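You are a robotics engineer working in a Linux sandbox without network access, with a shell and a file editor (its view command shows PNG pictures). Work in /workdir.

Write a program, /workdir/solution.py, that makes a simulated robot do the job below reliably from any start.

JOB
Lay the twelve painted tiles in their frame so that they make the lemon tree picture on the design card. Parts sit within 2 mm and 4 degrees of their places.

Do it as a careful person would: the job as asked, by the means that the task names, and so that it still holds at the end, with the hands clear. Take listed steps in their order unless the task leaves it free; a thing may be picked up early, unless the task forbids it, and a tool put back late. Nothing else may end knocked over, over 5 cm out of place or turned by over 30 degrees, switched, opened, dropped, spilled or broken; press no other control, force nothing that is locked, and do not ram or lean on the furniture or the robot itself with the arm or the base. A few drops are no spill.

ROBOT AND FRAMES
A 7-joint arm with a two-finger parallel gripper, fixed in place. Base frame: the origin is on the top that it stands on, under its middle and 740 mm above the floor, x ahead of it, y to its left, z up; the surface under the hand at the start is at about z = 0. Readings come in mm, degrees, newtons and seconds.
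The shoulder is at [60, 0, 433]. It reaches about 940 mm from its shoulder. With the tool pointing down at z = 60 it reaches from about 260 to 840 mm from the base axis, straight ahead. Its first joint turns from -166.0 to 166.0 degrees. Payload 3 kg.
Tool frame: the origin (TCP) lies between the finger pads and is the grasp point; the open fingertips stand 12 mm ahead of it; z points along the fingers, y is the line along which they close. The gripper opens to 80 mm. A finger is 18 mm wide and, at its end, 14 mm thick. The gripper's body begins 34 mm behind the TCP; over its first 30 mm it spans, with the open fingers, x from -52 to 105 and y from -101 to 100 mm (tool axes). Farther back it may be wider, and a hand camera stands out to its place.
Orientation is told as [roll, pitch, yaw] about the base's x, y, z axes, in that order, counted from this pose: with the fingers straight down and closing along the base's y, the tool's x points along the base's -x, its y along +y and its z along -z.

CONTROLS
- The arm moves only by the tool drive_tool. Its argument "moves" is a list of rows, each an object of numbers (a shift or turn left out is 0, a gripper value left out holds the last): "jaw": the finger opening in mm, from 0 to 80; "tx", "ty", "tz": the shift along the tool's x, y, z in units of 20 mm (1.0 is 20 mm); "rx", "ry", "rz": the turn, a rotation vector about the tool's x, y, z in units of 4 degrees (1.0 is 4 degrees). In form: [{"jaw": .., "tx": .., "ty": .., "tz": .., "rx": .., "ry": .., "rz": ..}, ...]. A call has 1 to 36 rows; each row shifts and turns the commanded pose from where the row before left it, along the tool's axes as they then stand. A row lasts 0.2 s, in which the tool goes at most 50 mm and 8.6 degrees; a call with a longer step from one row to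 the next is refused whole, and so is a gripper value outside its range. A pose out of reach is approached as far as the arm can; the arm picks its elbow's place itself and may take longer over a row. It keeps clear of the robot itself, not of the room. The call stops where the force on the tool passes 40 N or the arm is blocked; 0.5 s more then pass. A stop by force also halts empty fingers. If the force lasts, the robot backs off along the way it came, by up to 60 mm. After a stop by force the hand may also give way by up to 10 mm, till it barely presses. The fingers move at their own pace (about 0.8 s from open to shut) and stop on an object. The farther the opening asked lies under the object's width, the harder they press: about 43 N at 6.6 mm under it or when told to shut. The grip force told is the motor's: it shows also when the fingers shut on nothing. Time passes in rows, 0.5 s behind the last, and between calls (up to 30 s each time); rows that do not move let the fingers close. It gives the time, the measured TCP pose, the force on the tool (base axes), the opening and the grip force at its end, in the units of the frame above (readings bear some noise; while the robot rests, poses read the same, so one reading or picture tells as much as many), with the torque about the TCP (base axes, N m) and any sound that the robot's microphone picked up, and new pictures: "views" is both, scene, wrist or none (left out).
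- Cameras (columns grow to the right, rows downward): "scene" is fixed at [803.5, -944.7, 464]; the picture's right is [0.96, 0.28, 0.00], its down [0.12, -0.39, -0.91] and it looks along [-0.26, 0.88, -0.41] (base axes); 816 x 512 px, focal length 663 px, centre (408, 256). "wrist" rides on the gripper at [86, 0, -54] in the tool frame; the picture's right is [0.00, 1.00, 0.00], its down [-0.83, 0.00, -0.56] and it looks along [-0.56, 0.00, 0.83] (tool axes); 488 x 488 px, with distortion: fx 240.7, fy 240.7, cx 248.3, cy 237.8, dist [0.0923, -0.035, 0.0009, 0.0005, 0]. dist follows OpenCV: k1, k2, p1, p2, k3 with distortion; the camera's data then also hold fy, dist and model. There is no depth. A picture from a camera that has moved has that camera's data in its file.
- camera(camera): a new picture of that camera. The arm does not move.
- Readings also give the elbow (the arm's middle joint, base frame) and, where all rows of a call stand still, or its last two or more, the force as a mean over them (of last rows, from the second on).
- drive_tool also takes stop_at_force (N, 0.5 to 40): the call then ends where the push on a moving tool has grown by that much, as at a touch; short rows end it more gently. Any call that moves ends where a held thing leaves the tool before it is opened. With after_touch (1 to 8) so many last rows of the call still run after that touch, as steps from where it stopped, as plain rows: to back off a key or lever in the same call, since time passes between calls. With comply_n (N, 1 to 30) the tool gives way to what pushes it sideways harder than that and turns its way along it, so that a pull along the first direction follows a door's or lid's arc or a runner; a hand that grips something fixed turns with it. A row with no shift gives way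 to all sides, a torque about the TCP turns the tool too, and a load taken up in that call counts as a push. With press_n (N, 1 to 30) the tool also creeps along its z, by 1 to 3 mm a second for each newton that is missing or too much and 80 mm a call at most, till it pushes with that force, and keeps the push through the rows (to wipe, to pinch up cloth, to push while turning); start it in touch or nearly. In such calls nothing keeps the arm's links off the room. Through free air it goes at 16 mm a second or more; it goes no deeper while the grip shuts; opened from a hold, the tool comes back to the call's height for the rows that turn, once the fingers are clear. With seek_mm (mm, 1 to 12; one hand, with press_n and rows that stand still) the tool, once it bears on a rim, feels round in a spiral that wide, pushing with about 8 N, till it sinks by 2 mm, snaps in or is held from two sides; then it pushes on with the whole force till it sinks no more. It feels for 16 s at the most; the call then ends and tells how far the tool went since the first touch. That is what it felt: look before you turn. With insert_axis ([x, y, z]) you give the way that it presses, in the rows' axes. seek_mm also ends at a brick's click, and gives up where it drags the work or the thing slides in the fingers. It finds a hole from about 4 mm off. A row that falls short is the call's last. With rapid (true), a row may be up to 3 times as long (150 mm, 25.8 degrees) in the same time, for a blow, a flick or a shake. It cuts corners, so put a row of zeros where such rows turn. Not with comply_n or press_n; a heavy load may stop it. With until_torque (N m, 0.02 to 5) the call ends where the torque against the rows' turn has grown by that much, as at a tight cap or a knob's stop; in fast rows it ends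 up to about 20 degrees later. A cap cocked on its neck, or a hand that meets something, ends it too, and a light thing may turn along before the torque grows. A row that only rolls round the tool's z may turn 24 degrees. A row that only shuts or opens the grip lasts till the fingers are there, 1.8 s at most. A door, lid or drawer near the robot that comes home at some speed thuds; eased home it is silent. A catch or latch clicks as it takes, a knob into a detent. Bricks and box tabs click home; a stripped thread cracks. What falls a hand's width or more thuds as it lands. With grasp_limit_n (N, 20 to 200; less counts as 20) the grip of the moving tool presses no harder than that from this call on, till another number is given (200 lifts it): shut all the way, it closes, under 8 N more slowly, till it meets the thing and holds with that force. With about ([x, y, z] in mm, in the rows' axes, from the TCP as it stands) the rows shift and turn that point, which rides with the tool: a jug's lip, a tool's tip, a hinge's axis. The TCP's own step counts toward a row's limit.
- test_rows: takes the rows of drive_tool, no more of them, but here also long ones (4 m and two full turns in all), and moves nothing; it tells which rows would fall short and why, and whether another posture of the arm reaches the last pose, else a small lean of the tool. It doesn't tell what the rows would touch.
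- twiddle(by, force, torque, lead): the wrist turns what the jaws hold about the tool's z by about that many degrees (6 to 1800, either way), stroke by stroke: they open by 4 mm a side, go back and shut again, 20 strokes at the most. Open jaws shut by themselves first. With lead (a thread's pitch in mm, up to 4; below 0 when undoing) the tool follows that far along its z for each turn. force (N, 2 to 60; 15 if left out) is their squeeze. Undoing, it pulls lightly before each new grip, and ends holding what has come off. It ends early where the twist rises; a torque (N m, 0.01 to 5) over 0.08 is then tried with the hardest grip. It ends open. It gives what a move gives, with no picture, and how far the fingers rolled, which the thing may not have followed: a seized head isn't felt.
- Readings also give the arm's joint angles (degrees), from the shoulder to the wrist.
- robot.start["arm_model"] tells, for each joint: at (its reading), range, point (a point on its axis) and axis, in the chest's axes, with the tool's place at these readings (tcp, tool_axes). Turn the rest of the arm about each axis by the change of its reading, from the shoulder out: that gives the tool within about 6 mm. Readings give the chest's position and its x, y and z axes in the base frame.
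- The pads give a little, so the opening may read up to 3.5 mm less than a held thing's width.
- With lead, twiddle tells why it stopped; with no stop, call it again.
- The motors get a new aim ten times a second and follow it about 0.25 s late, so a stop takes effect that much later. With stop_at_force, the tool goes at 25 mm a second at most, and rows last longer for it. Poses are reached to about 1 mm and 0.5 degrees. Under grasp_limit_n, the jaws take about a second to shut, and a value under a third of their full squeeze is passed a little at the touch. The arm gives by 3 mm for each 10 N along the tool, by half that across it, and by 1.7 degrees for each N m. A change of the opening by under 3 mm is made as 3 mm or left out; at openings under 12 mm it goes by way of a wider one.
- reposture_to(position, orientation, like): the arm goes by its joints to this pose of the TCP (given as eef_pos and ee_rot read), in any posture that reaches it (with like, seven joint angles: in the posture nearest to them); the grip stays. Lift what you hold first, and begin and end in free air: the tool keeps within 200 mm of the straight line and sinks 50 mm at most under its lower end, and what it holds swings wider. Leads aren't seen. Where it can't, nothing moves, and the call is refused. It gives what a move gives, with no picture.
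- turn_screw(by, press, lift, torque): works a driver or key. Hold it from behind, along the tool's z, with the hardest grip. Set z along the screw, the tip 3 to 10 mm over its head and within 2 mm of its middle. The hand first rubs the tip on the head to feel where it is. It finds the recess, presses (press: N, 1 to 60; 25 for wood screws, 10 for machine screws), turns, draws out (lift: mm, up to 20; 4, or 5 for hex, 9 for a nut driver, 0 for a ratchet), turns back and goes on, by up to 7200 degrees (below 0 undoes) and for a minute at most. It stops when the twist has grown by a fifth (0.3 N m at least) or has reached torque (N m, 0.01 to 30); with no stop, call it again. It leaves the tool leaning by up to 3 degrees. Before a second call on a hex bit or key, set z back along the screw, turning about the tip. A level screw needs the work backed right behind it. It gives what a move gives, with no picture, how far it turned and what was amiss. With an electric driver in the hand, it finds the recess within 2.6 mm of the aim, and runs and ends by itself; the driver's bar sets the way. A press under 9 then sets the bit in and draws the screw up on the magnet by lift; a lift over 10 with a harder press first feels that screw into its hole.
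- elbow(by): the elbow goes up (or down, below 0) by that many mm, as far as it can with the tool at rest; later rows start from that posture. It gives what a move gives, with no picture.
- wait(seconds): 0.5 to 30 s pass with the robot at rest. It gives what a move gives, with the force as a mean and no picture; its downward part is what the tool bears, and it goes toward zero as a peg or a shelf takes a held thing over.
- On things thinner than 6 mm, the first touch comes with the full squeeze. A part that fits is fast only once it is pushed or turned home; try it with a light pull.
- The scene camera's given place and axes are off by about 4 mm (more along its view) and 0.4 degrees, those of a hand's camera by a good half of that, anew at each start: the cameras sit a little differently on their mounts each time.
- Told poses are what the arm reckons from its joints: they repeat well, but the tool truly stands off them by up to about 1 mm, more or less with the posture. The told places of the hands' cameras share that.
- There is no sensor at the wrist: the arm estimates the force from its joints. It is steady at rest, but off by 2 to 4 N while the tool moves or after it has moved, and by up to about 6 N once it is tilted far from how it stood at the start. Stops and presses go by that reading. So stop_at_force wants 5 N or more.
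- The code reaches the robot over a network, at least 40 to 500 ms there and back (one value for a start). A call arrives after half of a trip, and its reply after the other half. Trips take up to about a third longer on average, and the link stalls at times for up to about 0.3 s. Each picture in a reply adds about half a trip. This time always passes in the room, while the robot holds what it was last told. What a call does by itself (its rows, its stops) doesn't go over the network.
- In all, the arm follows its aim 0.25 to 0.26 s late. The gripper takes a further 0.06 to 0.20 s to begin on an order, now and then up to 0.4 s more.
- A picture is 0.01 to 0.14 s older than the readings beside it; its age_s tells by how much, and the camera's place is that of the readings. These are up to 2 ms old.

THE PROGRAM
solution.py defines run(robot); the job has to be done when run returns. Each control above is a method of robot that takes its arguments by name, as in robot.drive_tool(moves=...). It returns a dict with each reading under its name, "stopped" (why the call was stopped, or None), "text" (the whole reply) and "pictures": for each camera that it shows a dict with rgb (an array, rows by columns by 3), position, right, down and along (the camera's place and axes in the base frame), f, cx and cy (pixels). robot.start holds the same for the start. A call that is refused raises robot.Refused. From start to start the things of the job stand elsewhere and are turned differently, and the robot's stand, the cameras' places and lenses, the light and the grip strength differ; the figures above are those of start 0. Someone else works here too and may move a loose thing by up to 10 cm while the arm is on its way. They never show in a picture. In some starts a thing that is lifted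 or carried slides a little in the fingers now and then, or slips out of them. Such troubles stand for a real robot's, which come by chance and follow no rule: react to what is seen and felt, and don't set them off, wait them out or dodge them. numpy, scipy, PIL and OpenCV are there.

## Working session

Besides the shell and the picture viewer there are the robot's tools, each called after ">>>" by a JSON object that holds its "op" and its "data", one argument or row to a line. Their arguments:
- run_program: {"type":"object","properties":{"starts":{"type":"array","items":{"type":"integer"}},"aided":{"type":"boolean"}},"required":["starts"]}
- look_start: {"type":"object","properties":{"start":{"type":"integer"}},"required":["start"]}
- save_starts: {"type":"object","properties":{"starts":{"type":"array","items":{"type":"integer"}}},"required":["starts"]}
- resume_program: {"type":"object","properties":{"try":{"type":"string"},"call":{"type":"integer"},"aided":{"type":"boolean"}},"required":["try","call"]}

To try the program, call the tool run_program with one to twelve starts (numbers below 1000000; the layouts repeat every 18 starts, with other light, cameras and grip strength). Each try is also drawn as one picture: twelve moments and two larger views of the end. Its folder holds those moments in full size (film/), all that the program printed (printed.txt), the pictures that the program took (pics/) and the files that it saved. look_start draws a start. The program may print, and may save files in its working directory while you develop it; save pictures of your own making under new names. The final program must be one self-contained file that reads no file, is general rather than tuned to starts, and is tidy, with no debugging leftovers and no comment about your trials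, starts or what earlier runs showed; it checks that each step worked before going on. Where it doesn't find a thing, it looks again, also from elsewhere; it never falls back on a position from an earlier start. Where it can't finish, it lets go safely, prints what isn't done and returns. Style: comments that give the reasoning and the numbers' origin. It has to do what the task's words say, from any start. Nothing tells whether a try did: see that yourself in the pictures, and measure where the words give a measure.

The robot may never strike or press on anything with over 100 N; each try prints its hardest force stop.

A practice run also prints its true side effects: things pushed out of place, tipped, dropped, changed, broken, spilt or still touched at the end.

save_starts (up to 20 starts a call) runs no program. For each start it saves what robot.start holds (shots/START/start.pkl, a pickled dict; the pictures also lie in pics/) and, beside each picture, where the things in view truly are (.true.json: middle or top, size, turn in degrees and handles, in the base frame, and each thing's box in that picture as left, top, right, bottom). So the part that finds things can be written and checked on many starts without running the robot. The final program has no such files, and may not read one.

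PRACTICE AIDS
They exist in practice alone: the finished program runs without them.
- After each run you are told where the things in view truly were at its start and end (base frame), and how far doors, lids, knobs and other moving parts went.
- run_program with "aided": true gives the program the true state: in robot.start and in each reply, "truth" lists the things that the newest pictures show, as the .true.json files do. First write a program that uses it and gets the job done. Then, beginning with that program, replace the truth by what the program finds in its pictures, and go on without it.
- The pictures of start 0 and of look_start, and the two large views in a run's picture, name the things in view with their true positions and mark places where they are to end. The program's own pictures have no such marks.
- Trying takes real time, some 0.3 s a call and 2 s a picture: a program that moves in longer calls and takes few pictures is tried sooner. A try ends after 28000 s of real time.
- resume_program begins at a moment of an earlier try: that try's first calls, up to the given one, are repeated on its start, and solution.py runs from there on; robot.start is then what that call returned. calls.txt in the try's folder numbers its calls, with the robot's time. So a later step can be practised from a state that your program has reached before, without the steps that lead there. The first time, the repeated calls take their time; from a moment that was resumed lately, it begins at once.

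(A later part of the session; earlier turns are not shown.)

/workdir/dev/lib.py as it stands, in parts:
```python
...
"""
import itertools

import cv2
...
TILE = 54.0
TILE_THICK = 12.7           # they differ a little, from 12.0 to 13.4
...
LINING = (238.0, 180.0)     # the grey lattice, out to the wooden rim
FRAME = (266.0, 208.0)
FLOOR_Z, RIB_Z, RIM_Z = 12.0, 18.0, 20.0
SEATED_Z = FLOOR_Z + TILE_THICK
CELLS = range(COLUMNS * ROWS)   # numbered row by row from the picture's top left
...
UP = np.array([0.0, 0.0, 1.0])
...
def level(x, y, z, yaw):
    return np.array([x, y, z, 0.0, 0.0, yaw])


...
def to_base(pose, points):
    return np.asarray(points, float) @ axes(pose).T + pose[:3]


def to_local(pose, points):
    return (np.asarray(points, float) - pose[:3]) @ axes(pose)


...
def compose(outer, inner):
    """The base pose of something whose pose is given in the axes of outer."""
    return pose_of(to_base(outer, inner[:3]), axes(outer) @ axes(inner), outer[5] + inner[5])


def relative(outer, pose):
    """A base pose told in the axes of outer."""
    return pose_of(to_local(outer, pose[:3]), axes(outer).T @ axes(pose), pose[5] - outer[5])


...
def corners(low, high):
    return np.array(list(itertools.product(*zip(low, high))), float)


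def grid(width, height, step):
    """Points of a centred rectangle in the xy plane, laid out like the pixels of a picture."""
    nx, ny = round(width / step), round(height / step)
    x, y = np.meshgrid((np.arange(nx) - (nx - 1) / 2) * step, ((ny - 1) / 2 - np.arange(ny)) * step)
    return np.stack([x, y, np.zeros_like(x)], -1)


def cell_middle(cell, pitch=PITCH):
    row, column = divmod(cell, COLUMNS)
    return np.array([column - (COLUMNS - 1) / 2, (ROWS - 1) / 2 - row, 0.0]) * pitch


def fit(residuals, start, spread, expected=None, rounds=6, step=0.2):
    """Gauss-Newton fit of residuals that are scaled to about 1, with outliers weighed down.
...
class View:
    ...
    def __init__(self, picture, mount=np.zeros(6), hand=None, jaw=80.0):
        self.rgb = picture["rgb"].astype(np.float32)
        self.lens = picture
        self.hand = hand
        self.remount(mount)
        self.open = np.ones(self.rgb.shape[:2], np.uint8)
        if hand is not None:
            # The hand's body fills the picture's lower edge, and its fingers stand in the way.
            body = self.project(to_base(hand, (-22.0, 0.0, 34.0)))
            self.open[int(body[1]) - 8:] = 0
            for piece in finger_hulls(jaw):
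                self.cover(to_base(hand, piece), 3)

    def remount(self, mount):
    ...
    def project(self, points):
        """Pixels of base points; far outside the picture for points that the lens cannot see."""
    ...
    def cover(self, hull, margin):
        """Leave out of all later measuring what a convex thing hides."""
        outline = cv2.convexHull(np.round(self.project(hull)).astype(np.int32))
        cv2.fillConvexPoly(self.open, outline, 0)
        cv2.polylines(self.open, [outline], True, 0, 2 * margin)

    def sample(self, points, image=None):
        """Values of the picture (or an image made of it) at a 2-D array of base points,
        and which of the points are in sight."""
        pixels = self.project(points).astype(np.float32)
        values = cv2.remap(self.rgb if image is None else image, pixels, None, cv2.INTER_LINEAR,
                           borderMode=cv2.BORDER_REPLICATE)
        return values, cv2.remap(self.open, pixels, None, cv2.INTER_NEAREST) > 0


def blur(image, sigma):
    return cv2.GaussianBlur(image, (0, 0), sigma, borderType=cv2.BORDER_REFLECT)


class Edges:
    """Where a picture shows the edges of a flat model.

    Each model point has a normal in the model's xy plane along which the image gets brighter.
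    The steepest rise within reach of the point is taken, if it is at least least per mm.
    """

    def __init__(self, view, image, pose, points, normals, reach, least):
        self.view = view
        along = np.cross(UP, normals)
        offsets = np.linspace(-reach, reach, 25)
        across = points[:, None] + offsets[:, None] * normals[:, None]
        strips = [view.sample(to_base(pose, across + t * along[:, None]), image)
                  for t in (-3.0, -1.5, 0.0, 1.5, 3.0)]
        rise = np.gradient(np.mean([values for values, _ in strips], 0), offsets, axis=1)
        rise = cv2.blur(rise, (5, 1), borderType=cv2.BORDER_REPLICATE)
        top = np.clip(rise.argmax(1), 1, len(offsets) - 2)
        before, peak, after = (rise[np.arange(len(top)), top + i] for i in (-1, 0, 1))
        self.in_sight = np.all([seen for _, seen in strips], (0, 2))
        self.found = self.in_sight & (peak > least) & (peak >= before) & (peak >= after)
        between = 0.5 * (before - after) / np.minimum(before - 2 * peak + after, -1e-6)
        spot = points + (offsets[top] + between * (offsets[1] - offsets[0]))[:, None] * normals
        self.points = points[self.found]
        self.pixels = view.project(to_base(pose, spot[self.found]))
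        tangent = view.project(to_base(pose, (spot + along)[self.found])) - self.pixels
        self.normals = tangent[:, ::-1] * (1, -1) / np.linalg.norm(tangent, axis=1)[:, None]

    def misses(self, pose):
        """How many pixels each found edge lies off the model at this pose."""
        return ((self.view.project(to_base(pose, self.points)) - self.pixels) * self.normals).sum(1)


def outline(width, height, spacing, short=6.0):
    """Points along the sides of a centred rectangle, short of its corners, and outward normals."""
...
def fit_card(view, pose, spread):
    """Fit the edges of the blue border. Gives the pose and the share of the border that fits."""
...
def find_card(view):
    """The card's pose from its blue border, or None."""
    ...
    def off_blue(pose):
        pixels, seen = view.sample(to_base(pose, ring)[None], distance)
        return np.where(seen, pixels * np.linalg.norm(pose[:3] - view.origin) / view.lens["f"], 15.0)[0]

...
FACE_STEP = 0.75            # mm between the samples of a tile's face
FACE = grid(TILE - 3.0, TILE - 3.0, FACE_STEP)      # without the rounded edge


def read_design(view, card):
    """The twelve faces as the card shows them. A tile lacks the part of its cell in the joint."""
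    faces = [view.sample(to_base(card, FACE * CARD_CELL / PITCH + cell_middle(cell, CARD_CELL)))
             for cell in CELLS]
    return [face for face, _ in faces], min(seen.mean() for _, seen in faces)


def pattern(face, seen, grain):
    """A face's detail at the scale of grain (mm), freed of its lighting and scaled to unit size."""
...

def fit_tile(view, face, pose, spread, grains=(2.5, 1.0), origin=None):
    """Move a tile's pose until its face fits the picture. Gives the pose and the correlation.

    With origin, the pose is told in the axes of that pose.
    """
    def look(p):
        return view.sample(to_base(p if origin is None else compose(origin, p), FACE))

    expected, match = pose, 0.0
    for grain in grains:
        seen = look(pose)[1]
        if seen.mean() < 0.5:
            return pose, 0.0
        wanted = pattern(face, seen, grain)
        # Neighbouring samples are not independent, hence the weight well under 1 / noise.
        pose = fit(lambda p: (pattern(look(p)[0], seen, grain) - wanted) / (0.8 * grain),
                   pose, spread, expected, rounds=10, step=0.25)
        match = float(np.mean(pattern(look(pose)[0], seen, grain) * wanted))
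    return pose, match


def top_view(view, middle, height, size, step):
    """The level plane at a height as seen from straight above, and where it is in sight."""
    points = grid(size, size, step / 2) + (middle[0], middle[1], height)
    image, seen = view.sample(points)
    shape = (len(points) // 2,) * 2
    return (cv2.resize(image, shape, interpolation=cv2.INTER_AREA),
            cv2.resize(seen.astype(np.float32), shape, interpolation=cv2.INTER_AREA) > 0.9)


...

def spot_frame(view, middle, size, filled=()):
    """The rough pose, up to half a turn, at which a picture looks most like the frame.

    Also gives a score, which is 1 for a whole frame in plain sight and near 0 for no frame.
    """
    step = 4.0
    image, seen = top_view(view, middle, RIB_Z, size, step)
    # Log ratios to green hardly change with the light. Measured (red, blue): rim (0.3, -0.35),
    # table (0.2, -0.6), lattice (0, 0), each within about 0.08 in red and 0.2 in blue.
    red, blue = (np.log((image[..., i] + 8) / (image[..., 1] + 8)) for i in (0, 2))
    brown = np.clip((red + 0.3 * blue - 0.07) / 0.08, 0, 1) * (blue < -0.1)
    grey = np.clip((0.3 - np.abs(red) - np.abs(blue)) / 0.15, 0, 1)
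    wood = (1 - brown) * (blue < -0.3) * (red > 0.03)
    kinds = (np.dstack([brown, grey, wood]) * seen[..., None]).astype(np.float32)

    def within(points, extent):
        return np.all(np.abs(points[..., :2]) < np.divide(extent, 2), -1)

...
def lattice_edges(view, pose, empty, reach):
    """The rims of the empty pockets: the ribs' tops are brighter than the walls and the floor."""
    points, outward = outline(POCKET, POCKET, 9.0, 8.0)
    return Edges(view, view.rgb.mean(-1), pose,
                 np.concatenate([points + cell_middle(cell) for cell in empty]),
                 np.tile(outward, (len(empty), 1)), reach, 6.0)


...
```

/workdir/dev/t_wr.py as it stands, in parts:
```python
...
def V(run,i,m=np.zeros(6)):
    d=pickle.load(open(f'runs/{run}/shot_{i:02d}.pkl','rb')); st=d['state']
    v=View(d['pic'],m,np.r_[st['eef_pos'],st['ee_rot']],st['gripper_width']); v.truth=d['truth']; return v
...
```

View /workdir/start0/pics/000_scene.png

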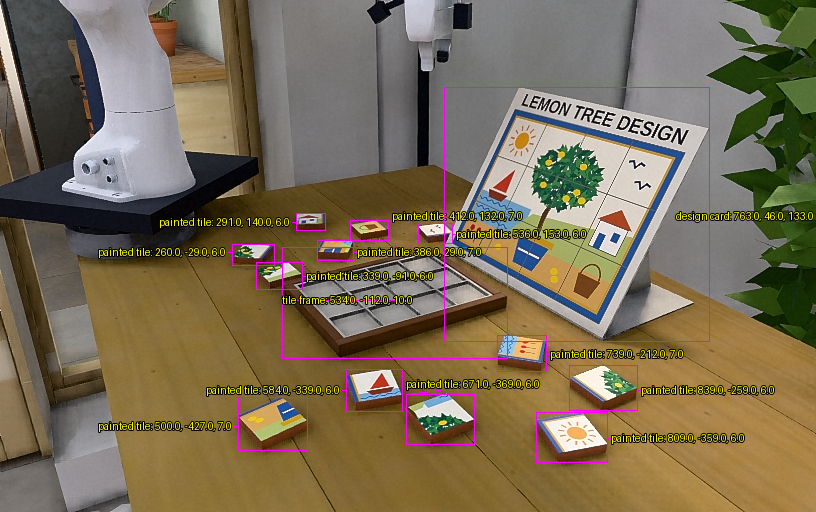

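View /workdir/dev/ov0.png

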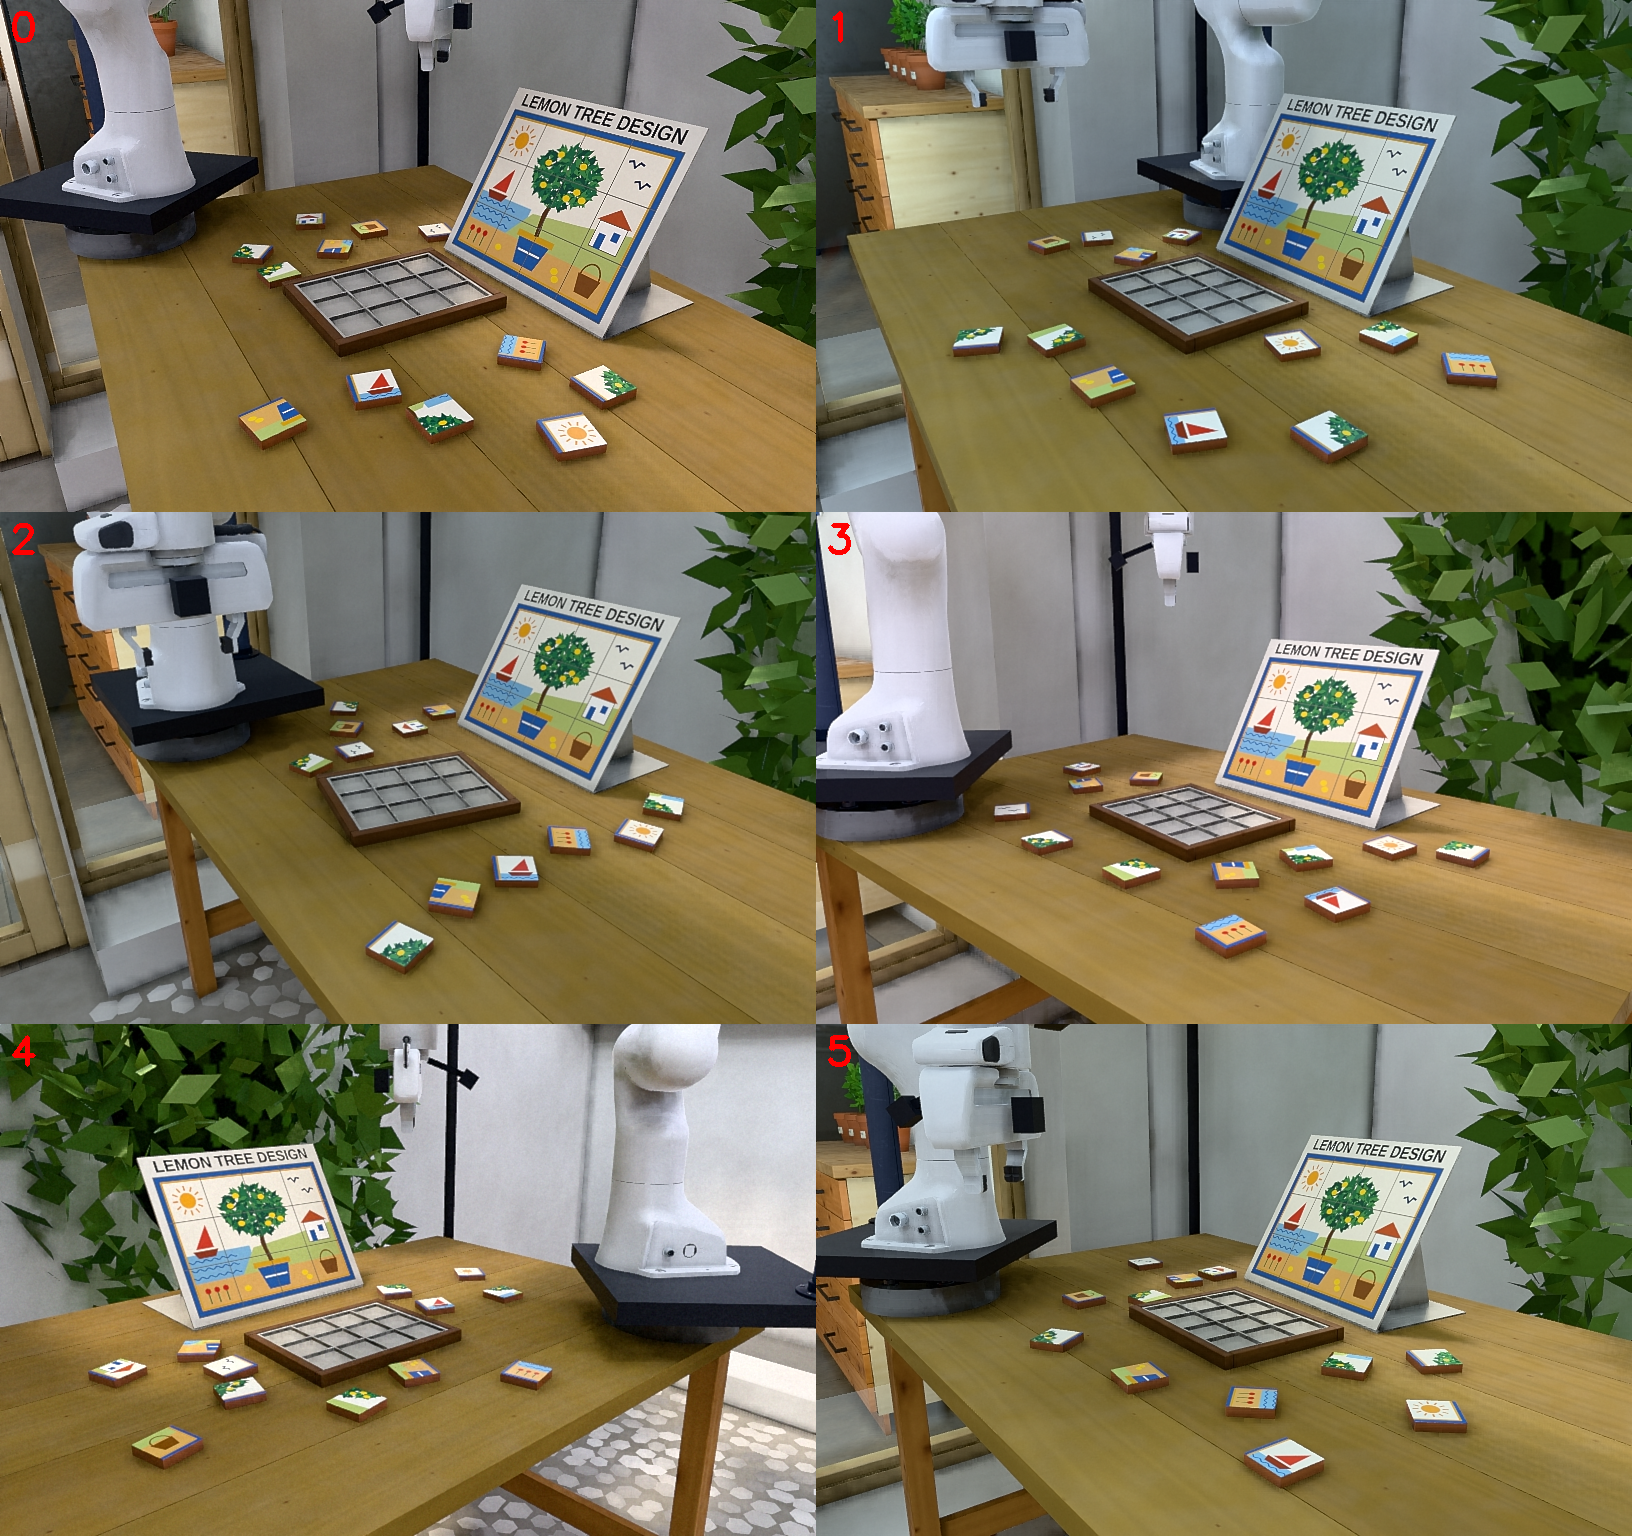

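```bash
cd /workdir && cat dev/base.py dev/lay.py dev/t_wr.py dev/t_tile.py dev/t_out.py dev/t_scene.py dev/sheet.py; ls runs/*/ runs/005_start0/pics runs/004_start0/pics; cat shots/0/pics/*scene*.true.json | head -60; ls shots/0 shots/0/pics
```

```text
import numpy as np, cv2, pickle
from scipy.spatial.transform import Rotation as Rot
R0=np.diag([-1.,1.,-1.])
def rot_of(rpy): return Rot.from_euler('xyz',rpy,degrees=True).as_matrix()@R0
def ori(yaw,pitch=0,roll=0): return rot_of([roll,pitch,yaw])
class Arm:
    def __init__(s,robot):
        s.r=robot; s.last=robot.start; s.n=0
    @property
    def p(s): return np.array(s.last['eef_pos'],float)
    @property
    def R(s): return rot_of(s.last['ee_rot'])
    def rows(s,p,R,step=40,turn=7):
        p0,Rs=s.p,s.R; p=np.array(p,float)
        rv=Rot.from_matrix(Rs.T@R).as_rotvec()
        n=int(max(1,np.ceil(np.linalg.norm(p-p0)/step),np.ceil(np.degrees(np.linalg.norm(rv))/turn)))
        out=[]
        for i in range(n):
            Ri=Rs@Rot.from_rotvec(rv*i/n).as_matrix()
            t=Ri.T@(p-p0)/n/20; w=np.degrees(rv)/n/4
            out.append(dict(tx=t[0],ty=t[1],tz=t[2],rx=w[0],ry=w[1],rz=w[2]))
        return [{k:float(v) for k,v in r.items()} for r in out]
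    def go(s,p,R,step=40,turn=7,jaw=None,**kw):
        rows=s.rows(p,R,step,turn)
        if jaw is not None: rows[0]['jaw']=jaw
        while rows:
            s.last=s.r.drive_tool(moves=rows[:36],**kw); rows=rows[36:]
            if s.last['stopped']: break
        print('go',np.round(p,1),'->',s.last['eef_pos'],s.last['ee_rot'],'F',s.last['ft_force'],'q',s.last['joint angles'],s.last['stopped'],'t',s.last['time'])
        return s.last
    def jaw(s,w,**kw):
        s.last=s.r.drive_tool(moves=[{'jaw':w}],**kw); print('jaw',w,s.last['gripper_width'],s.last['grip_force'],s.last['eef_pos'],s.last['ft_force'])
    def shot(s,cam='wrist',name=None):
        r=s.r.camera(camera=cam); p=r['pictures'][cam]
        pickle.dump(dict(pic=p,state={k:v for k,v in s.last.items() if k!='pictures'},truth=r.get('truth')),open(f'shot_{s.n:02d}.pkl','wb')); s.n+=1
        return r
import pickle, json, numpy as np, cv2
def proj(p,P):
    d=np.asarray(P,float)-p['position']; z=d@p['along']
    return np.stack([p['cx']+p['f']*(d@p['right'])/z,p['cy']+p['f']*(d@p['down'])/z],-1)
for s in range(18):
    t=json.load(open(f'shots/{s}/pics/000_scene.true.json'))['things']
    T=[(x['centre'][0],x['centre'][1],x['yaw']) for x in t if x['name']=='painted tile']
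    T.sort(key=lambda a:np.hypot(a[0]-60,a[1]))
    print(s,'near',[(int(a[0]),int(a[1]),int(a[2]),int(np.hypot(a[0]-60,a[1]))) for a in T if np.hypot(a[0]-60,a[1])<270],'far',[(int(np.hypot(a[0]-60,a[1])),int((a[2]-np.degrees(np.arctan2(a[1],a[0]-60))+45)%90-45)) for a in T if np.hypot(a[0]-60,a[1])>740])
ims=[]
for s in (0,13,15,12,14,4):
    d=pickle.load(open(f'shots/{s}/start.pkl','rb')); p=d['pictures']['scene']
    im=p['rgb'][:,:,::-1]
    c=proj(p,[20,0,70]); 
    M=np.float32([[2,0,-2*c[0]+330],[0,2,-2*c[1]+220]])
    o=cv2.warpAffine(im,M,(660,440),flags=cv2.INTER_CUBIC)
    o=(255*(o/255.)**0.6).astype(np.uint8)
    for z in (75,100):
        Q=proj(p,[[170,150,z],[170,-150,z],[-170,-150,z],[-170,150,z]]); Q=Q*2+M[:,2]
        cv2.polylines(o,[np.int32(Q)],True,(0,0,255),1)
    ims.append(o)
cv2.imwrite('dev/t.png',np.vstack([np.hstack(ims[0:2]),np.hstack(ims[2:4]),np.hstack(ims[4:6])]))
import sys,time,pickle,json; sys.path.insert(0,'dev')
import lib
from lib import *
from scipy.optimize import least_squares
np.set_printoptions(precision=2,suppress=True,linewidth=160)
def V(run,i,m=np.zeros(6)):
    d=pickle.load(open(f'runs/{run}/shot_{i:02d}.pkl','rb')); st=d['state']
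    v=View(d['pic'],m,np.r_[st['eef_pos'],st['ee_rot']],st['gripper_width']); v.truth=d['truth']; return v
if __name__=='__main__':
    vs=[V('003_start0',i) for i in (0,1,2,3,5,6,8)]
    for v in vs: print(spot_frame(v,(534,-112),600))
    x=np.r_[level(534,-113,18,46),np.zeros(6),1]
    for reach in (4,2.5,1.2,1.2):
        E=[lattice_edges(v,x[:6],CELLS,reach) for v in vs]
        def res(x):
            for v in vs: v.remount(x[6:12])
            out=[]
            for e in E:
                P=e.points; e.points=P*(1+(x[12]-1)/100); out.append(e.misses(x[:6])/.3); e.points=P
            return np.concatenate(out)
        x=fit(res,x,[10,10,0,0,0,5,5,5,5,1,1,1,0],step=.05); print(x,np.median(np.abs(res(x)))*.3)
    print('free scale',fit(res,x,[10,10,0,0,0,5,5,5,5,1,1,1,2],step=.05))
    res(x); np.save('dev/mount0.npy',x[6:12])
    for v in vs:
        e=lattice_edges(v,x[:6],CELLS,1.2); p=fit(lambda p:e.misses(p)/.3,x[:6],[5,5,5,2,2,2],step=.05)
        m=e.misses(p); ce=e.points-np.array([cell_middle(c) for c in CELLS])[np.argmin([np.abs(e.points-cell_middle(c)).max(1) for c in CELLS],0)]
        out=ce*(np.abs(ce)>27)/27.75; sc=((v.project(to_base(p,e.points+out))-v.project(to_base(p,e.points)))*e.normals).sum(1)
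        facing=((to_local(p,v.origin)-e.points)*out).sum(1)<0
        print(p,len(m),np.median(np.abs(m)).round(3),'outward mm: wall visible',np.median((-m/sc)[facing]).round(2),'hidden',np.median((-m/sc)[~facing]).round(2))
    v=V('003_start0',9,x[6:12]); c=find_card(v); print(c,to_local(level(763,46,0,-41),c[:3]))
    c,sh=fit_card(v,c,(30,30,30,3,3,10)); print(c,sh)
    X=grid(400,340,.25); im,_=v.sample(to_base(c,X)); g=im[...,0]
    def steps(pr,t,thr=6):
        d=np.gradient(blur(pr[None],1.)[0])*4; return [(round(float(t[i]),1),int(d[i])) for i in range(1,len(d)-1) if abs(d[i])>thr and abs(d[i])>=abs(d[i-1]) and abs(d[i])>abs(d[i+1])]
    print(steps(g[(X[:,0,1]>-122+11)&(X[:,0,1]<-108)].mean(0),X[0,:,0]))
    print(steps(g[:,(X[0,:,0]>-34-8)&(X[0,:,0]<-34)].mean(1),X[:,0,1],12))
import sys; sys.path.insert(0,'dev')
from t_wr import *
m=np.load('dev/mount0.npy')
v=V('003_start0',9,m); c=find_card(v); c,sh=fit_card(v,c,(30,30,30,3,3,10)); print(c,sh)
faces,cov=read_design(v,c); print(cov)
T=json.load(open('shots/0/pics/000_scene.true.json'))['things'][1:13]
for v,name in ((V('003_start0',0,m),'wrist'),(View(pickle.load(open('shots/0/start.pkl','rb'))['pictures']['scene']),'scene')):
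    t=time.time(); sp=spot_tiles(v,faces,list(CELLS),(534,-112),900); print(name,'spot',time.time()-t)
    t=time.time()
    for cell in CELLS:
        r=[fit_tile(v,faces[cell],p,(10,10,0,0,0,15)) for p in sp[cell]]
        r.sort(key=lambda a:-a[1])
        print(cell,[round(a[1],2) for a in r], (r[0][0][:2]-T[cell]['centre'][:2],round(wrap(r[0][0][5]-T[cell]['yaw']),1),fit_tile(v,faces[cell],r[0][0],(5,5,10,8,8,5),(1.,))[0][2:5]) if r else '')
    print(time.time()-t)
for cell,ids,k in ((9,(1,2,3,5,6),-90),(11,(10,11,12,14,15),90),(6,(19,20,21,23,24),0)):
    for i in ids:
        v=V('004_start0',i,m)
        p,q=fit_tile(v,faces[cell],level(0,0,-8,k),(5,5,5,5,5,5),origin=v.hand); print(cell,i,p,round(q,2),v.hand[2])
f0=level(534.2,-113.6,18,46.4)
for i in (8,17,26):
    v=V('004_start0',i,m)
    occ={8:[5],17:[5,4],26:[5,4,1]}[i]
    for c in occ: v.cover(to_base(f0,corners((-27,-27,0),(27,27,7))+cell_middle(c)),2)
    e=lattice_edges(v,f0,[c for c in CELLS if c not in occ],1.5); f=fit(lambda p:e.misses(p)/.3,f0,[5,5,1,.3,.3,2],step=.05); print('frame',f,len(e.points))
    v=V('004_start0',i,m)
    for cell,c,k in list(zip((9,11,6),(5,4,1),(-90,90,0)))[:len(occ)]:
        p,q=fit_tile(v,faces[cell],level(*cell_middle(c)[:2],6.7,k),(5,5,5,5,5,5),origin=f); print('  ',cell,p-np.r_[cell_middle(c),0,0,k],round(q,2))
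v=V('004_start0',10,m); p,q=fit_tile(v,faces[11],level(0,0,-8,90),(5,5,5,5,5,5),origin=v.hand)
G=grid(60,60,.125); a=v.sample(to_base(compose(v.hand,p),G))[0]
v2=V('003_start0',9,m); c=fit_card(v2,find_card(v2),(30,30,30,3,3,10))[0]; b=v2.sample(to_base(c,G*CARD_CELL/PITCH+cell_middle(11,CARD_CELL)))[0]
o=np.hstack([a,b,(a+b)/2]).astype(np.uint8)
for k in range(3): cv2.rectangle(o,(24+480*k,24),(456+480*k,456),(255,0,0),1)
cv2.imwrite('dev/t.png',o[:,:,::-1])
import sys; sys.path.insert(0,'dev')
from t_wr import *
m=np.load('dev/mount0.npy')
v=V('003_start0',9,m); c=find_card(v); c,sh=fit_card(v,c,(30,30,30,3,3,10))
faces,cov=read_design(v,c)
T=json.load(open('shots/0/pics/000_scene.true.json'))['things'][1:13]
def sides(v,p):
    out=[]
    for n in ((1,0,0),(-1,0,0),(0,1,0),(0,-1,0)):
        n=np.array(n,float); t=np.cross(UP,n); off=np.linspace(-2.5,2.5,51)
        P=n*27+off[None,:,None]*n+np.linspace(-22,22,45)[:,None,None]*t
        im,s=v.sample(to_base(p,P)); g=np.linalg.norm(np.gradient(cv2.blur(im,(3,3)),axis=1),axis=2)[s.all(1)].mean(0)
        out.append(off[g.argmax()])
    return np.array(out)
for run,i,cells in (('003_start0',0,(1,4,5,6,8,9,10,11)),('004_start0',0,(9,)),('004_start0',9,(11,)),('004_start0',18,(6,)),('004_start0',1,(9,)),('004_start0',10,(11,)),('004_start0',19,(6,))):
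    v=V(run,i,m)
    for cell in cells:
        p,q=fit_tile(v,faces[cell],level(*T[cell]['centre'][:2],12.1+.12*cell,T[cell]['yaw']),(10,10,0,0,0,15))
        s=sides(v,p); print(run,i,cell,round(q,2),'R L T B',s,'shift',round((s[0]-s[1])/2,2),round((s[2]-s[3])/2,2),'cam',to_local(p,v.origin).round())
v=V('004_start0',10,m); a=cv2.resize(v.rgb[235:375,155:335],None,fx=4,fy=4,interpolation=cv2.INTER_CUBIC)
v=V('004_start0',26,m); b=cv2.resize(v.rgb[160:300,130:310],None,fx=4,fy=4,interpolation=cv2.INTER_CUBIC)
cv2.imwrite('dev/t.png',np.clip(np.hstack([a,b])*1.4,0,255)[:,:,::-1])
import sys,time,pickle,json; sys.path.insert(0,'dev')
from lib import *
np.set_printoptions(precision=1,suppress=True,linewidth=160)
for s in range(18):
    d=pickle.load(open(f'shots/{s}/start.pkl','rb')); v=View(d['pictures']['scene'])
    T=json.load(open(f'shots/{s}/pics/000_scene.true.json'))['things']+json.load(open(f'shots/{s}/pics/000_wrist.true.json'))['things']
    t=time.time(); c=find_card(v); t1=time.time()-t
    ct=[x for x in T if x['name']=='design card']
    t=time.time(); f,sc=spot_frame(v,(350,0),1800,{}); t2=time.time()-t
    ft=T[0]
    sh=fit_card(v,c,(30,30,8,1,.5,10))[1] if c is not None else 0
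    print(s,'card',c,round(sh,2),(to_local(level(*ct[0]['centre'],ct[0]['yaw']),c[:3]),round(wrap(c[5]-ct[0]['yaw']),1)) if ct else '','| frame err',f[:2]-ft['centre'][:2],round(wrap(f[5]-ft['yaw'],180),1),round(sc,2),'rel yaw',round(wrap(ft['yaw']-c[5])),'%.1f %.1f'%(t1,t2))
import sys,pickle,numpy as np,cv2
d=sys.argv[1]; ids=[int(x) for x in sys.argv[2].split(',')]; cols=int(sys.argv[3]); sc=float(sys.argv[4]) if len(sys.argv)>4 else 1
ims=[]
for i in ids:
    im=pickle.load(open(f'{d}/shot_{i:02d}.pkl','rb'))['pic']['rgb'][:,:,::-1]
    im=cv2.resize(im,(int(488*sc),int(488*sc)),interpolation=cv2.INTER_CUBIC if sc>1 else cv2.INTER_AREA); cv2.putText(im,str(i),(5,20),0,.7,(0,0,255),2); ims.append(im)
while len(ims)%cols: ims.append(ims[0]*0)
cv2.imwrite('dev/t.png',np.vstack([np.hstack(ims[i:i+cols]) for i in range(0,len(ims),cols)]))
runs/002_start1/:
pics

runs/003_start0/:
calls.txt
film
film.png
pics
printed.txt
shot_00.pkl
shot_01.pkl
shot_02.pkl
shot_03.pkl
shot_04.pkl
shot_05.pkl
shot_06.pkl
shot_07.pkl
shot_08.pkl
shot_09.pkl
solution.py

runs/004_start0/:
calls.txt
film
film.png
pics
printed.txt
shot_00.pkl
shot_01.pkl
shot_02.pkl
shot_03.pkl
shot_04.pkl
shot_05.pkl
shot_06.pkl
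shot_07.pkl
shot_08.pkl
shot_09.pkl
shot_10.pkl
shot_11.pkl
shot_12.pkl
shot_13.pkl
shot_14.pkl
shot_15.pkl
shot_16.pkl
shot_17.pkl
shot_18.pkl
shot_19.pkl
shot_20.pkl
shot_21.pkl
shot_22.pkl
shot_23.pkl
shot_24.pkl
shot_25.pkl
shot_26.pkl
solution.py

runs/004_start0/pics:
000_scene.json
000_scene.png
000_wrist.json
000_wrist.png
032_wrist.json
032_wrist.png
038_wrist.json
038_wrist.png
040_wrist.json
040_wrist.png
042_wrist.json
042_wrist.png
043_scene.json
043_scene.png
047_wrist.json
047_wrist.png
050_wrist.json
050_wrist.png
052_wrist.json
052_wrist.png
054_wrist.json
054_wrist.png
057_wrist.json
057_wrist.png
063_wrist.json
063_wrist.png
065_wrist.json
065_wrist.png
067_wrist.json
067_wrist.png
068_scene.json
068_scene.png
072_wrist.json
072_wrist.png
075_wrist.json
075_wrist.png
077_wrist.json
077_wrist.png
079_wrist.json
079_wrist.png
081_wrist.json
081_wrist.png
088_wrist.json
088_wrist.png
090_wrist.json
090_wrist.png
092_wrist.json
092_wrist.png
093_scene.json
093_scene.png
097_wrist.json
097_wrist.png
100_wrist.json
100_wrist.png
102_wrist.json
102_wrist.png
104_wrist.json
104_wrist.png

runs/005_start0/:
calls.txt
film
film.png
pics
printed.txt
shot_00.pkl
shot_01.pkl
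shot_02.pkl
shot_03.pkl
shot_04.pkl
shot_05.pkl
shot_06.pkl
shot_07.pkl
shot_08.pkl
shot_09.pkl
solution.py

runs/005_start0/pics:
000_scene.json
000_scene.png
000_wrist.json
000_wrist.png
042_scene.json
042_scene.png
044_scene.json
044_scene.png
046_scene.json
046_scene.png
072_wrist.json
072_wrist.png
073_scene.json
073_scene.png
075_wrist.json
075_wrist.png
083_wrist.json
083_wrist.png
084_scene.json
084_scene.png
087_wrist.json
087_wrist.png
099_wrist.json
099_wrist.png

runs/006_start0/:
calls.txt
film
film.png
pics
printed.txt
solution.py
{"time_s": 0.0, "things": [{"name": "tile frame", "centre": [534.0, -112.0, 10.0], "size": [266.0, 208.0, 20.0], "yaw": 46.0, "tilt": 0, "foot_top_z": [0.0, 20.0], "box": [282, 247, 507, 358]}, {"name": "painted tile", "centre": [809.0, -359.0, 6.0], "size": [54.0, 54.0, 12.0], "yaw": 31.0, "tilt": 0, "foot_top_z": [0.0, 12.0], "box": [536, 412, 607, 462]}, {"name": "painted tile", "centre": [260.0, -29.0, 6.0], "size": [54.0, 54.0, 12.0], "yaw": -82.0, "tilt": 0, "foot_top_z": [0.0, 12.0], "box": [232, 244, 274, 265]}, {"name": "painted tile", "centre": [839.0, -259.0, 6.0], "size": [54.0, 54.0, 12.0], "yaw": 136.0, "tilt": 0, "foot_top_z": [0.0, 12.0], "box": [569, 365, 637, 410]}, {"name": "painted tile", "centre": [536.0, 153.0, 6.0], "size": [54.0, 54.0, 12.0], "yaw": -55.0, "tilt": 0, "foot_top_z": [0.0, 13.0], "box": [418, 223, 452, 243]}, {"name": "painted tile", "centre": [584.0, -339.0, 6.0], "size": [54.0, 54.0, 13.0], "yaw": 32.0, "tilt": 0, "foot_top_z": [0.0, 13.0], "box": [346, 369, 402, 411]}, {"name": "painted tile", "centre": [671.0, -369.0, 6.0], "size": [54.0, 54.0, 13.0], "yaw": -134.0, "tilt": 0, "foot_top_z": [0.0, 13.0], "box": [406, 394, 474, 444]}, {"name": "painted tile", "centre": [339.0, -91.0, 6.0], "size":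 [54.0, 54.0, 13.0], "yaw": 50.0, "tilt": 0, "foot_top_z": [0.0, 13.0], "box": [256, 262, 302, 289]}, {"name": "painted tile", "centre": [291.0, 140.0, 6.0], "size": [54.0, 54.0, 13.0], "yaw": 22.0, "tilt": 0, "foot_top_z": [0.0, 13.0], "box": [296, 213, 325, 230]}, {"name": "painted tile", "centre": [739.0, -212.0, 7.0], "size": [54.0, 54.0, 13.0], "yaw": 89.0, "tilt": 0, "foot_top_z": [0.0, 13.0], "box": [497, 335, 546, 371]}, {"name": "painted tile", "centre": [386.0, 29.0, 7.0], "size": [54.0, 54.0, 13.0], "yaw": -78.0, "tilt": 0, "foot_top_z": [0.0, 13.0], "box": [317, 240, 353, 260]}, {"name": "painted tile", "centre": [500.0, -427.0, 7.0], "size": [54.0, 54.0, 13.0], "yaw": -124.0, "tilt": 0, "foot_top_z": [0.0, 13.0], "box": [238, 397, 307, 450]}, {"name": "painted tile", "centre": [412.0, 132.0, 7.0], "size": [54.0, 54.0, 13.0], "yaw": 131.0, "tilt": 0, "foot_top_z": [0.0, 13.0], "box": [350, 220, 388, 240]}, {"name": "design card", "centre": [763.0, 46.0, 133.0], "size": [360.0, 193.0, 265.0], "yaw": -41.0, "tilt": 0, "foot_top_z": [0.0, 265.0], "box": [444, 87, 709, 341]}]}shots/0:
pics
start.pkl

shots/0/pics:
000_scene.json
000_scene.png
000_scene.true.json
000_wrist.json
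000_wrist.png
000_wrist.true.json
```

```bash
cd /workdir && python3 - <<'EOF'
import re
s=open('src/b_vision.py').read()

# Edges: colour mode
s=s.replace('''    Each model point has a normal in the model's xy plane along which the image gets brighter.
    The steepest rise within reach of the point is taken, if it is at least least per mm.
    """''','''    Each model point has a normal in the model's xy plane along which a grey image gets brighter,
    or a colour image changes in any way. The steepest rise within reach of the point is taken,
    if it is at least least per mm.
    """''')
s=s.replace('''        rise = cv2.blur(rise, (5, 1), borderType=cv2.BORDER_REPLICATE)
''','''        rise = cv2.blur(rise, (5, 1), borderType=cv2.BORDER_REPLICATE)
        if rise.ndim == 3:
            rise = np.linalg.norm(rise, axis=2)
''')
s=s.replace('''                self.cover(to_base(hand, piece), 3)
''','''                self.cover(to_base(hand, piece), 3)
''')
s=s.replace('''    def sample(self, points, image=None):''','''    def without(self, hulls, margin=1):
        """A copy of this view in which the hulls are covered."""
        view = copy.copy(self)
        view.open = self.open.copy()
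        for hull in hulls:
            view.cover(hull, margin)
        return view

    def coarseness(self, point):
        """The width of a pixel at a point, in mm."""
        return float(np.linalg.norm(point[:3] - self.origin) / self.lens["f"])

    def sample(self, points, image=None):''')
s=s.replace("pixels * np.linalg.norm(pose[:3] - view.origin) / view.lens[\"f\"]","pixels * view.coarseness(pose)")

old=s[s.index('def fit_tile('):s.index('def top_view(')]
new='''def tile_hull(tile):
    return to_base(tile, corners((-TILE / 2, -TILE / 2, -TILE_THICK), (TILE / 2, TILE / 2, 0.0)))


def in_sight(view, tile):
    return view.sample(to_base(tile, FACE[::4, ::4]))[1].mean() > 0.7


def fit_face(view, face, pose, spread):
    """Move a tile's pose until its face fits the picture. Gives the pose and the correlation."""
    def look(p):
        return view.sample(to_base(p, FACE))

    expected, match = pose, 0.0
    for grain in (2.5, np.clip(0.8 * view.coarseness(pose), 1.0, 2.0)):
        seen = look(pose)[1]
        if seen.mean() < 0.5:
            return pose, 0.0
        wanted = pattern(face, seen, grain)
        # Neighbouring samples are not independent, hence the weight well under 1 / noise.
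        pose = fit(lambda p: (pattern(look(p)[0], seen, grain) - wanted) / (0.8 * grain),
                   pose, spread, expected, rounds=10, step=0.25)
        match = float(np.mean(pattern(look(pose)[0], seen, grain) * wanted))
        if match < 0.5:
            break
    return pose, match


def fit_outline(view, pose, spread):
    """Refine a tile's pose by its outline, which is truer than the painting (good to 1 mm)."""
    points, outward = outline(TILE, TILE, 3.5, 5.0)
    # The edge is rounded by 1 mm. Where the side shows, the paint is seen to end under the
    # rounding; elsewhere the rounding itself makes the outline.
    side_shows = ((to_local(pose, view.origin) - points) * outward).sum(1, keepdims=True) > 0
    points = points - np.where(side_shows, UP, 0.3 * UP + 0.25 * outward)
    expected = pose
    for reach in (2.0, 1.3):
        edges = Edges(view, view.rgb, pose, points, outward, reach, 8.0)
        if edges.found.sum() >= 20:
            pose = fit(lambda p: edges.misses(p) / 0.4, pose, np.minimum(spread, 1.5), expected, step=0.05)
    return pose


def measure_tile(view, face, guesses, spread):
    """The pose of the tile with this face if it lies near one of the guesses, else None."""
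    for guess in guesses:
        pose, match = fit_face(view, face, guess, spread)
        if match > SAME_FACE:
            return fit_outline(view, pose, spread) if view.coarseness(pose) < 1.0 else pose
    return None


'''
s=s.replace(old,new)
s=s.replace('''FACE = grid(TILE - 3.0, TILE - 3.0, FACE_STEP)      # without the rounded edge
''','''FACE = grid(TILE - 3.0, TILE - 3.0, FACE_STEP)      # without the rounded edge
SAME_FACE = 0.8             # a tile correlates with its own cell by over 0.9, with others by under 0.7

# How far a pose may be off a guess: flat on a level surface, or lying anyhow.
FLAT = (10.0, 10.0, 0.0, 0.0, 0.0, 15.0)
ANYHOW = (10.0, 10.0, 10.0, 10.0, 10.0, 15.0)
''')

old=s[s.index('    # Log ratios to green hardly'):s.index('    def within(points, extent):')]
s=s.replace(old,'''    kinds = colour_kinds(image) * seen[..., None]

''')
s=s.replace('''def spot_frame(view, middle, size, filled=()):''','''def colour_kinds(image):
    """How much each pixel looks like the frame's brown rim, its grey lattice and the table."""
    # Log ratios to green hardly change with the light. Measured (red, blue): rim (0.3, -0.35),
    # table (0.2, -0.6), lattice (0, 0), each within about 0.08 in red and 0.2 in blue.
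    red, blue = (np.log((image[..., i] + 8) / (image[..., 1] + 8)) for i in (0, 2))
    brown = np.clip((red + 0.3 * blue - 0.07) / 0.08, 0, 1) * (blue < -0.1)
    grey = np.clip((0.3 - np.abs(red) - np.abs(blue)) / 0.15, 0, 1)
    wood = (1 - brown) * (blue < -0.3) * (red > 0.03)
    return np.dstack([brown, grey, wood]).astype(np.float32)


def spot_frame(view, middle, size, filled=()):''')
s=s.rstrip()+'''


def seat_pose(frame, cell):
    return compose(frame, level(*cell_middle(cell)[:2], SEATED_Z - RIB_Z, 0.0))


def measure_frame(view, guess, laid):
    """The frame's pose if it lies within some 6 mm of the guess, else None.

    laid holds the faces of the tiles in it, by cell. Those tiles give its pose to within their
    play, and the rims of the empty pockets then give it to about 0.1 mm.
    """
    spread = (10.0, 10.0, 0.5, 0.2, 0.2, 3.0)
    shown = [cell for cell in laid if in_sight(view, seat_pose(guess, cell))]
    tiles = {cell: measure_tile(view, laid[cell], [seat_pose(guess, cell)], FLAT) for cell in shown}
    tiles = {cell: tile for cell, tile in tiles.items() if tile is not None}
    if 2 * len(tiles) < len(shown):
        return None

    def tile_misses(pose):
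        return np.ravel([tile_hull(seat_pose(pose, cell))[1::2, :2] - tile_hull(tile)[1::2, :2]
                         for cell, tile in tiles.items()])

    pose = fit(tile_misses, guess, spread) if tiles else guess
    empty = [cell for cell in CELLS if cell not in laid]
    for reach in (2.0 if tiles else 7.0, 2.0, 1.2) if empty else ():
        edges = lattice_edges(view.without(tile_hull(seat_pose(pose, cell)) for cell in laid), pose, empty, reach)
        if edges.found.sum() < 8:
            return pose if len(tiles) > 1 else None
        pose = fit(lambda p: np.r_[edges.misses(p) / (0.25 * reach), tile_misses(p)], pose, spread, guess, step=0.05)
    if tiles:
        return pose
    # The lattice alone would also fit one pocket further on, but the rim would not.
    rim, seen = view.sample(to_base(pose, outline(*np.add(FRAME, LINING) / 2, 6.0)[0] + (RIM_Z - RIB_Z) * UP)[None])
    fitting = np.sum(np.abs(edges.misses(pose)) < 1.0)
    if fitting > max(20, 0.4 * edges.in_sight.sum()) and colour_kinds(rim)[seen, 0].sum() > 0.7 * seen.sum():
        return pose
    return None


'''
open('src/b_vision.py','w').write(s)
h=open('src/a_head.py').read()
h=h.replace('import itertools\n','import copy\nimport itertools\n')
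open('src/a_head.py','w').write(h)
EOF
cat src/a_head.py src/b_vision.py src/c_arm.py > dev/lib.py
cat > dev/t_meas.py <<'EOF'
import sys; sys.path.insert(0,'dev')
from t_wr import *
m=np.load('dev/mount0.npy')
v=V('003_start0',9,m); c=find_card(v); c,sh=fit_card(v,c,(30,30,30,3,3,10)); print(c,sh)
faces,cov=read_design(v,c)
for cell,ids,k in ((9,(1,2,3,5,6),-90),(11,(10,11,12,14,15),90),(6,(19,20,21,23,24),0)):
    for i in ids:
        v=V('004_start0',i,m); t=time.time()
        p=measure_tile(v,faces[cell],[compose(v.hand,level(0,0,-8,k))],(5,5,3,3,3,3)); print(cell,i,relative(v.hand,p),v.hand[2],round(time.time()-t,2))
f0=level(534.2,-113.6,18,46.4)
for i in (8,17,26):
    v=V('004_start0',i,m)
    occ={8:[5],17:[5,4],26:[5,4,1]}[i]
    laid={c:np.ascontiguousarray(np.rot90(faces[cell],k//90)) for cell,c,k in list(zip((9,11,6),(5,4,1),(-90,90,0)))[:len(occ)]}
    for d in ((0,0,0),(4,-3,1.5),(-5,3,-2),(40,42,0)):
        t=time.time(); f=measure_frame(v,f0+level(d[0],d[1],0,d[2]),laid); print('frame',f,round(time.time()-t,2))
    f=measure_frame(v,f0,laid)
    for c in laid: print('  ',c,relative(seat_pose(f,c),measure_tile(v,laid[c],[seat_pose(f,c)],ANYHOW)))
for i in (0,1,2,3,5):
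    v=V('003_start0',i,m)
    print([measure_frame(v,f0+level(d[0],d[1],0,d[2]),{}) for d in ((0,0,0),(4,-3,1.5),(-5,3,-2),(40,42,0),(-42,40,0),(20,10,0))])
EOF
python3 dev/t_meas.py
```

```text
[744.83  22.48 126.13  59.92  -0.01 -40.96] 0.875
9 1 [  1.35  -1.08  -6.64  -0.76   0.44 -89.52] 20.5 0.24
9 2 [  2.72  -1.1   -7.64   0.    -0.43 -90.93] 70.2 0.25
9 3 [  5.42  -2.52 -10.31   1.83   0.88 -88.93] 68.5 0.23
9 5 [  1.27  -0.27  -7.51  -0.02  -1.56 -91.26] 50.2 0.24
9 6 [  5.43  -2.82 -10.53   2.18   0.72 -89.39] 36.6 0.23
11 10 [-0.8  -0.56 -7.82  0.65 -0.83 90.32] 21.7 0.21
11 11 [-0.57 -0.78 -8.4   0.69 -0.02 89.54] 70.8 0.18
11 12 [  1.1    0.25 -10.02  -0.86   0.3   89.17] 68.5 0.24
11 14 [-0.93 -0.87 -7.92  0.53  1.3  88.37] 50.4 0.19
11 15 [-1.16 -0.92 -7.33  0.5   0.03 89.38] 33.8 0.22
6 19 [-1.23 -0.42 -7.04 -0.27  0.34 -0.49] 20.7 0.21
6 20 [-0.45 -1.18 -7.29 -0.18  0.02 -0.32] 69.7 0.23
6 21 [-0.67 -0.84 -7.31 -0.29  0.16 -0.42] 71.3 0.21
6 23 [-1.06 -0.52 -7.09 -0.39  0.4  -0.64] 50.5 0.22
6 24 [-1.1  -0.73 -7.07  0.73  0.6   0.28] 37.3 0.24
frame [ 534.39 -113.9    17.82    0.11    0.05   46.41] 0.17
frame [ 534.4  -113.9    17.81    0.12    0.06   46.41] 0.14
frame [ 534.39 -113.89   17.82    0.1     0.05   46.41] 0.12
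frame None 0.08
   5 [-0.05 -0.01  1.04  0.33  0.67  0.22]
frame [ 534.07 -113.7    18.01   -0.01    0.03   46.37] 0.24
frame [ 534.06 -113.7    18.02   -0.03    0.03   46.37] 0.26
frame [ 534.05 -113.7    18.     -0.05    0.04   46.36] 0.26
frame None 0.16
   5 [-0.23 -0.21  1.43  0.19  0.87 -0.1 ]
   4 [ 0.55  0.32  1.43  0.    0.74 -0.17]
frame [ 534.3  -113.58   17.77    0.08    0.02   46.42] 0.38
frame [ 534.3  -113.58   17.76    0.06    0.06   46.41] 0.36
frame [ 534.3  -113.58   17.76    0.06    0.05   46.41] 0.4
frame None 0.16
   5 [ 0.34 -0.97  0.54  0.6   0.16 -0.05]
   4 [ 0.03  0.41  1.92  1.1  -0.39 -0.01]
   1 [0.11 0.07 0.49 0.66 0.83 0.18]
[array([ 534.24, -113.56,   18.1 ,    0.18,    0.12,   46.44]), array([ 534.18, -113.64,   18.13,    0.32,   -0.02,   46.47]), array([ 534.13, -113.62,   18.46,    0.09,    0.06,   46.46]), None, None, None]
[array([ 534.43, -113.31,   18.01,    0.06,    0.06,   46.47]), array([ 534.43, -113.32,   18.01,    0.06,    0.06,   46.47]), array([ 534.43, -113.31,   18.01,    0.06,    0.07,   46.47]), None, None, None]
[array([ 534.4 , -113.6 ,   17.98,    0.09,    0.05,   46.43]), array([ 534.4 , -113.6 ,   17.98,    0.09,    0.05,   46.43]), array([ 531.34, -110.7 ,   17.98,    0.06,    0.01,   46.45]), None, None, None]
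[array([ 533.88, -113.63,   17.74,    0.13,    0.11,   46.42]), array([ 533.89, -113.63,   17.74,    0.12,    0.12,   46.42]), array([ 533.89, -113.63,   17.73,    0.14,    0.11,   46.42]), None, None, None]
[array([ 534.07, -113.73,   18.02,    0.12,    0.07,   46.42]), array([ 534.07, -113.73,   18.02,    0.12,    0.07,   46.42]), array([ 534.07, -113.74,   18.03,    0.13,    0.08,   46.42]), None, None, None]
```

```bash
cd /workdir && cat > dev/t_ov.py <<'EOF'
import sys; sys.path.insert(0,'dev')
from t_wr import *
m=np.load('dev/mount0.npy')
v=V('003_start0',9,m); c=find_card(v); c,sh=fit_card(v,c,(30,30,30,3,3,10)); print(c,sh)
faces,cov=read_design(v,c)
ims=[]
for cell,ids,k in ((9,(2,3,5),-90),(11,(11,12,14),90),(6,(20,21,23),0)):
    for i in ids:
        v=V('004_start0',i,m); g=compose(v.hand,level(0,0,-8,k))
        p0,q=fit_face(v,faces[cell],g,(5,5,3,3,3,3)); p=fit_outline(v,p0,(5,5,3,3,3,3))
        print(cell,i,relative(v.hand,p0),round(q,2),relative(v.hand,p),v.hand)
        S=3; x0,y0=160,240
        im=cv2.resize(v.rgb[y0:y0+135,x0:x0+175],None,fx=S,fy=S,interpolation=cv2.INTER_CUBIC); im=np.clip(im*1.3,0,255).astype(np.uint8)
        for pp,col in ((p0,(0,255,255)),(p,(255,0,255))):
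            P=(v.project(to_base(pp,outline(54,54,4,0)[0]))-(x0,y0)+.5)*S-.5
            for u in P: cv2.circle(im,tuple(np.int32(np.round(u))),1,col,-1)
        ims.append(im)
cv2.imwrite('dev/t.png',np.vstack([np.hstack(ims[i:i+3]) for i in (0,3,6)])[:,:,::-1])
EOF
python3 dev/t_ov.py
```

```text
[744.83  22.48 126.13  59.92  -0.01 -40.96] 0.875
9 2 [  2.31  -1.1   -7.68   0.73   0.14 -90.1 ] 0.98 [  2.72  -1.1   -7.64   0.    -0.43 -90.93] [385.5  28.5  70.2  -0.2  -0.1  12. ]
9 3 [  5.92  -1.33 -10.78   2.94   1.37 -88.27] 0.97 [  5.42  -2.52 -10.31   1.83   0.88 -88.93] [ 514.6 -133.    68.5    0.4    0.    46. ]
9 5 [  1.05  -0.58  -7.8    0.33   0.53 -89.84] 0.97 [  1.27  -0.27  -7.51  -0.02  -1.56 -91.26] [ 514.1 -133.4   50.2    0.2   -0.3   46.3]
11 11 [ 0.18 -0.08 -8.91 -0.05 -0.65 90.21] 0.96 [-0.57 -0.78 -8.4   0.69 -0.02 89.54] [412.6 132.1  70.8  -0.1  -0.1  40.7]
11 12 [ 1.23  0.22 -9.81 -0.97 -0.32 89.98] 0.96 [  1.1    0.25 -10.02  -0.86   0.3   89.17] [ 473.8 -175.1   68.5    0.3    0.1   45.8]
11 14 [-0.14  0.   -8.5  -0.23 -0.3  90.07] 0.98 [-0.93 -0.87 -7.92  0.53  1.3  88.37] [ 474.3 -174.6   50.4    0.1    0.    46. ]
6 20 [-0.24 -0.96 -7.41 -0.11 -0.78  0.37] 0.96 [-0.45 -1.18 -7.29 -0.18  0.02 -0.32] [338.1 -91.1  69.7   0.    0.3  50.2]
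6 21 [-0.66 -0.83 -7.4   0.1  -0.27  0.28] 0.97 [-0.67 -0.84 -7.31 -0.29  0.16 -0.42] [473.  -93.   71.3   0.3  -0.2  45.6]
6 23 [-0.64 -0.47 -7.51  0.23 -0.25  0.35] 0.97 [-1.06 -0.52 -7.09 -0.39  0.4  -0.64] [472.2 -93.1  50.5   0.2  -0.3  46.1]
```

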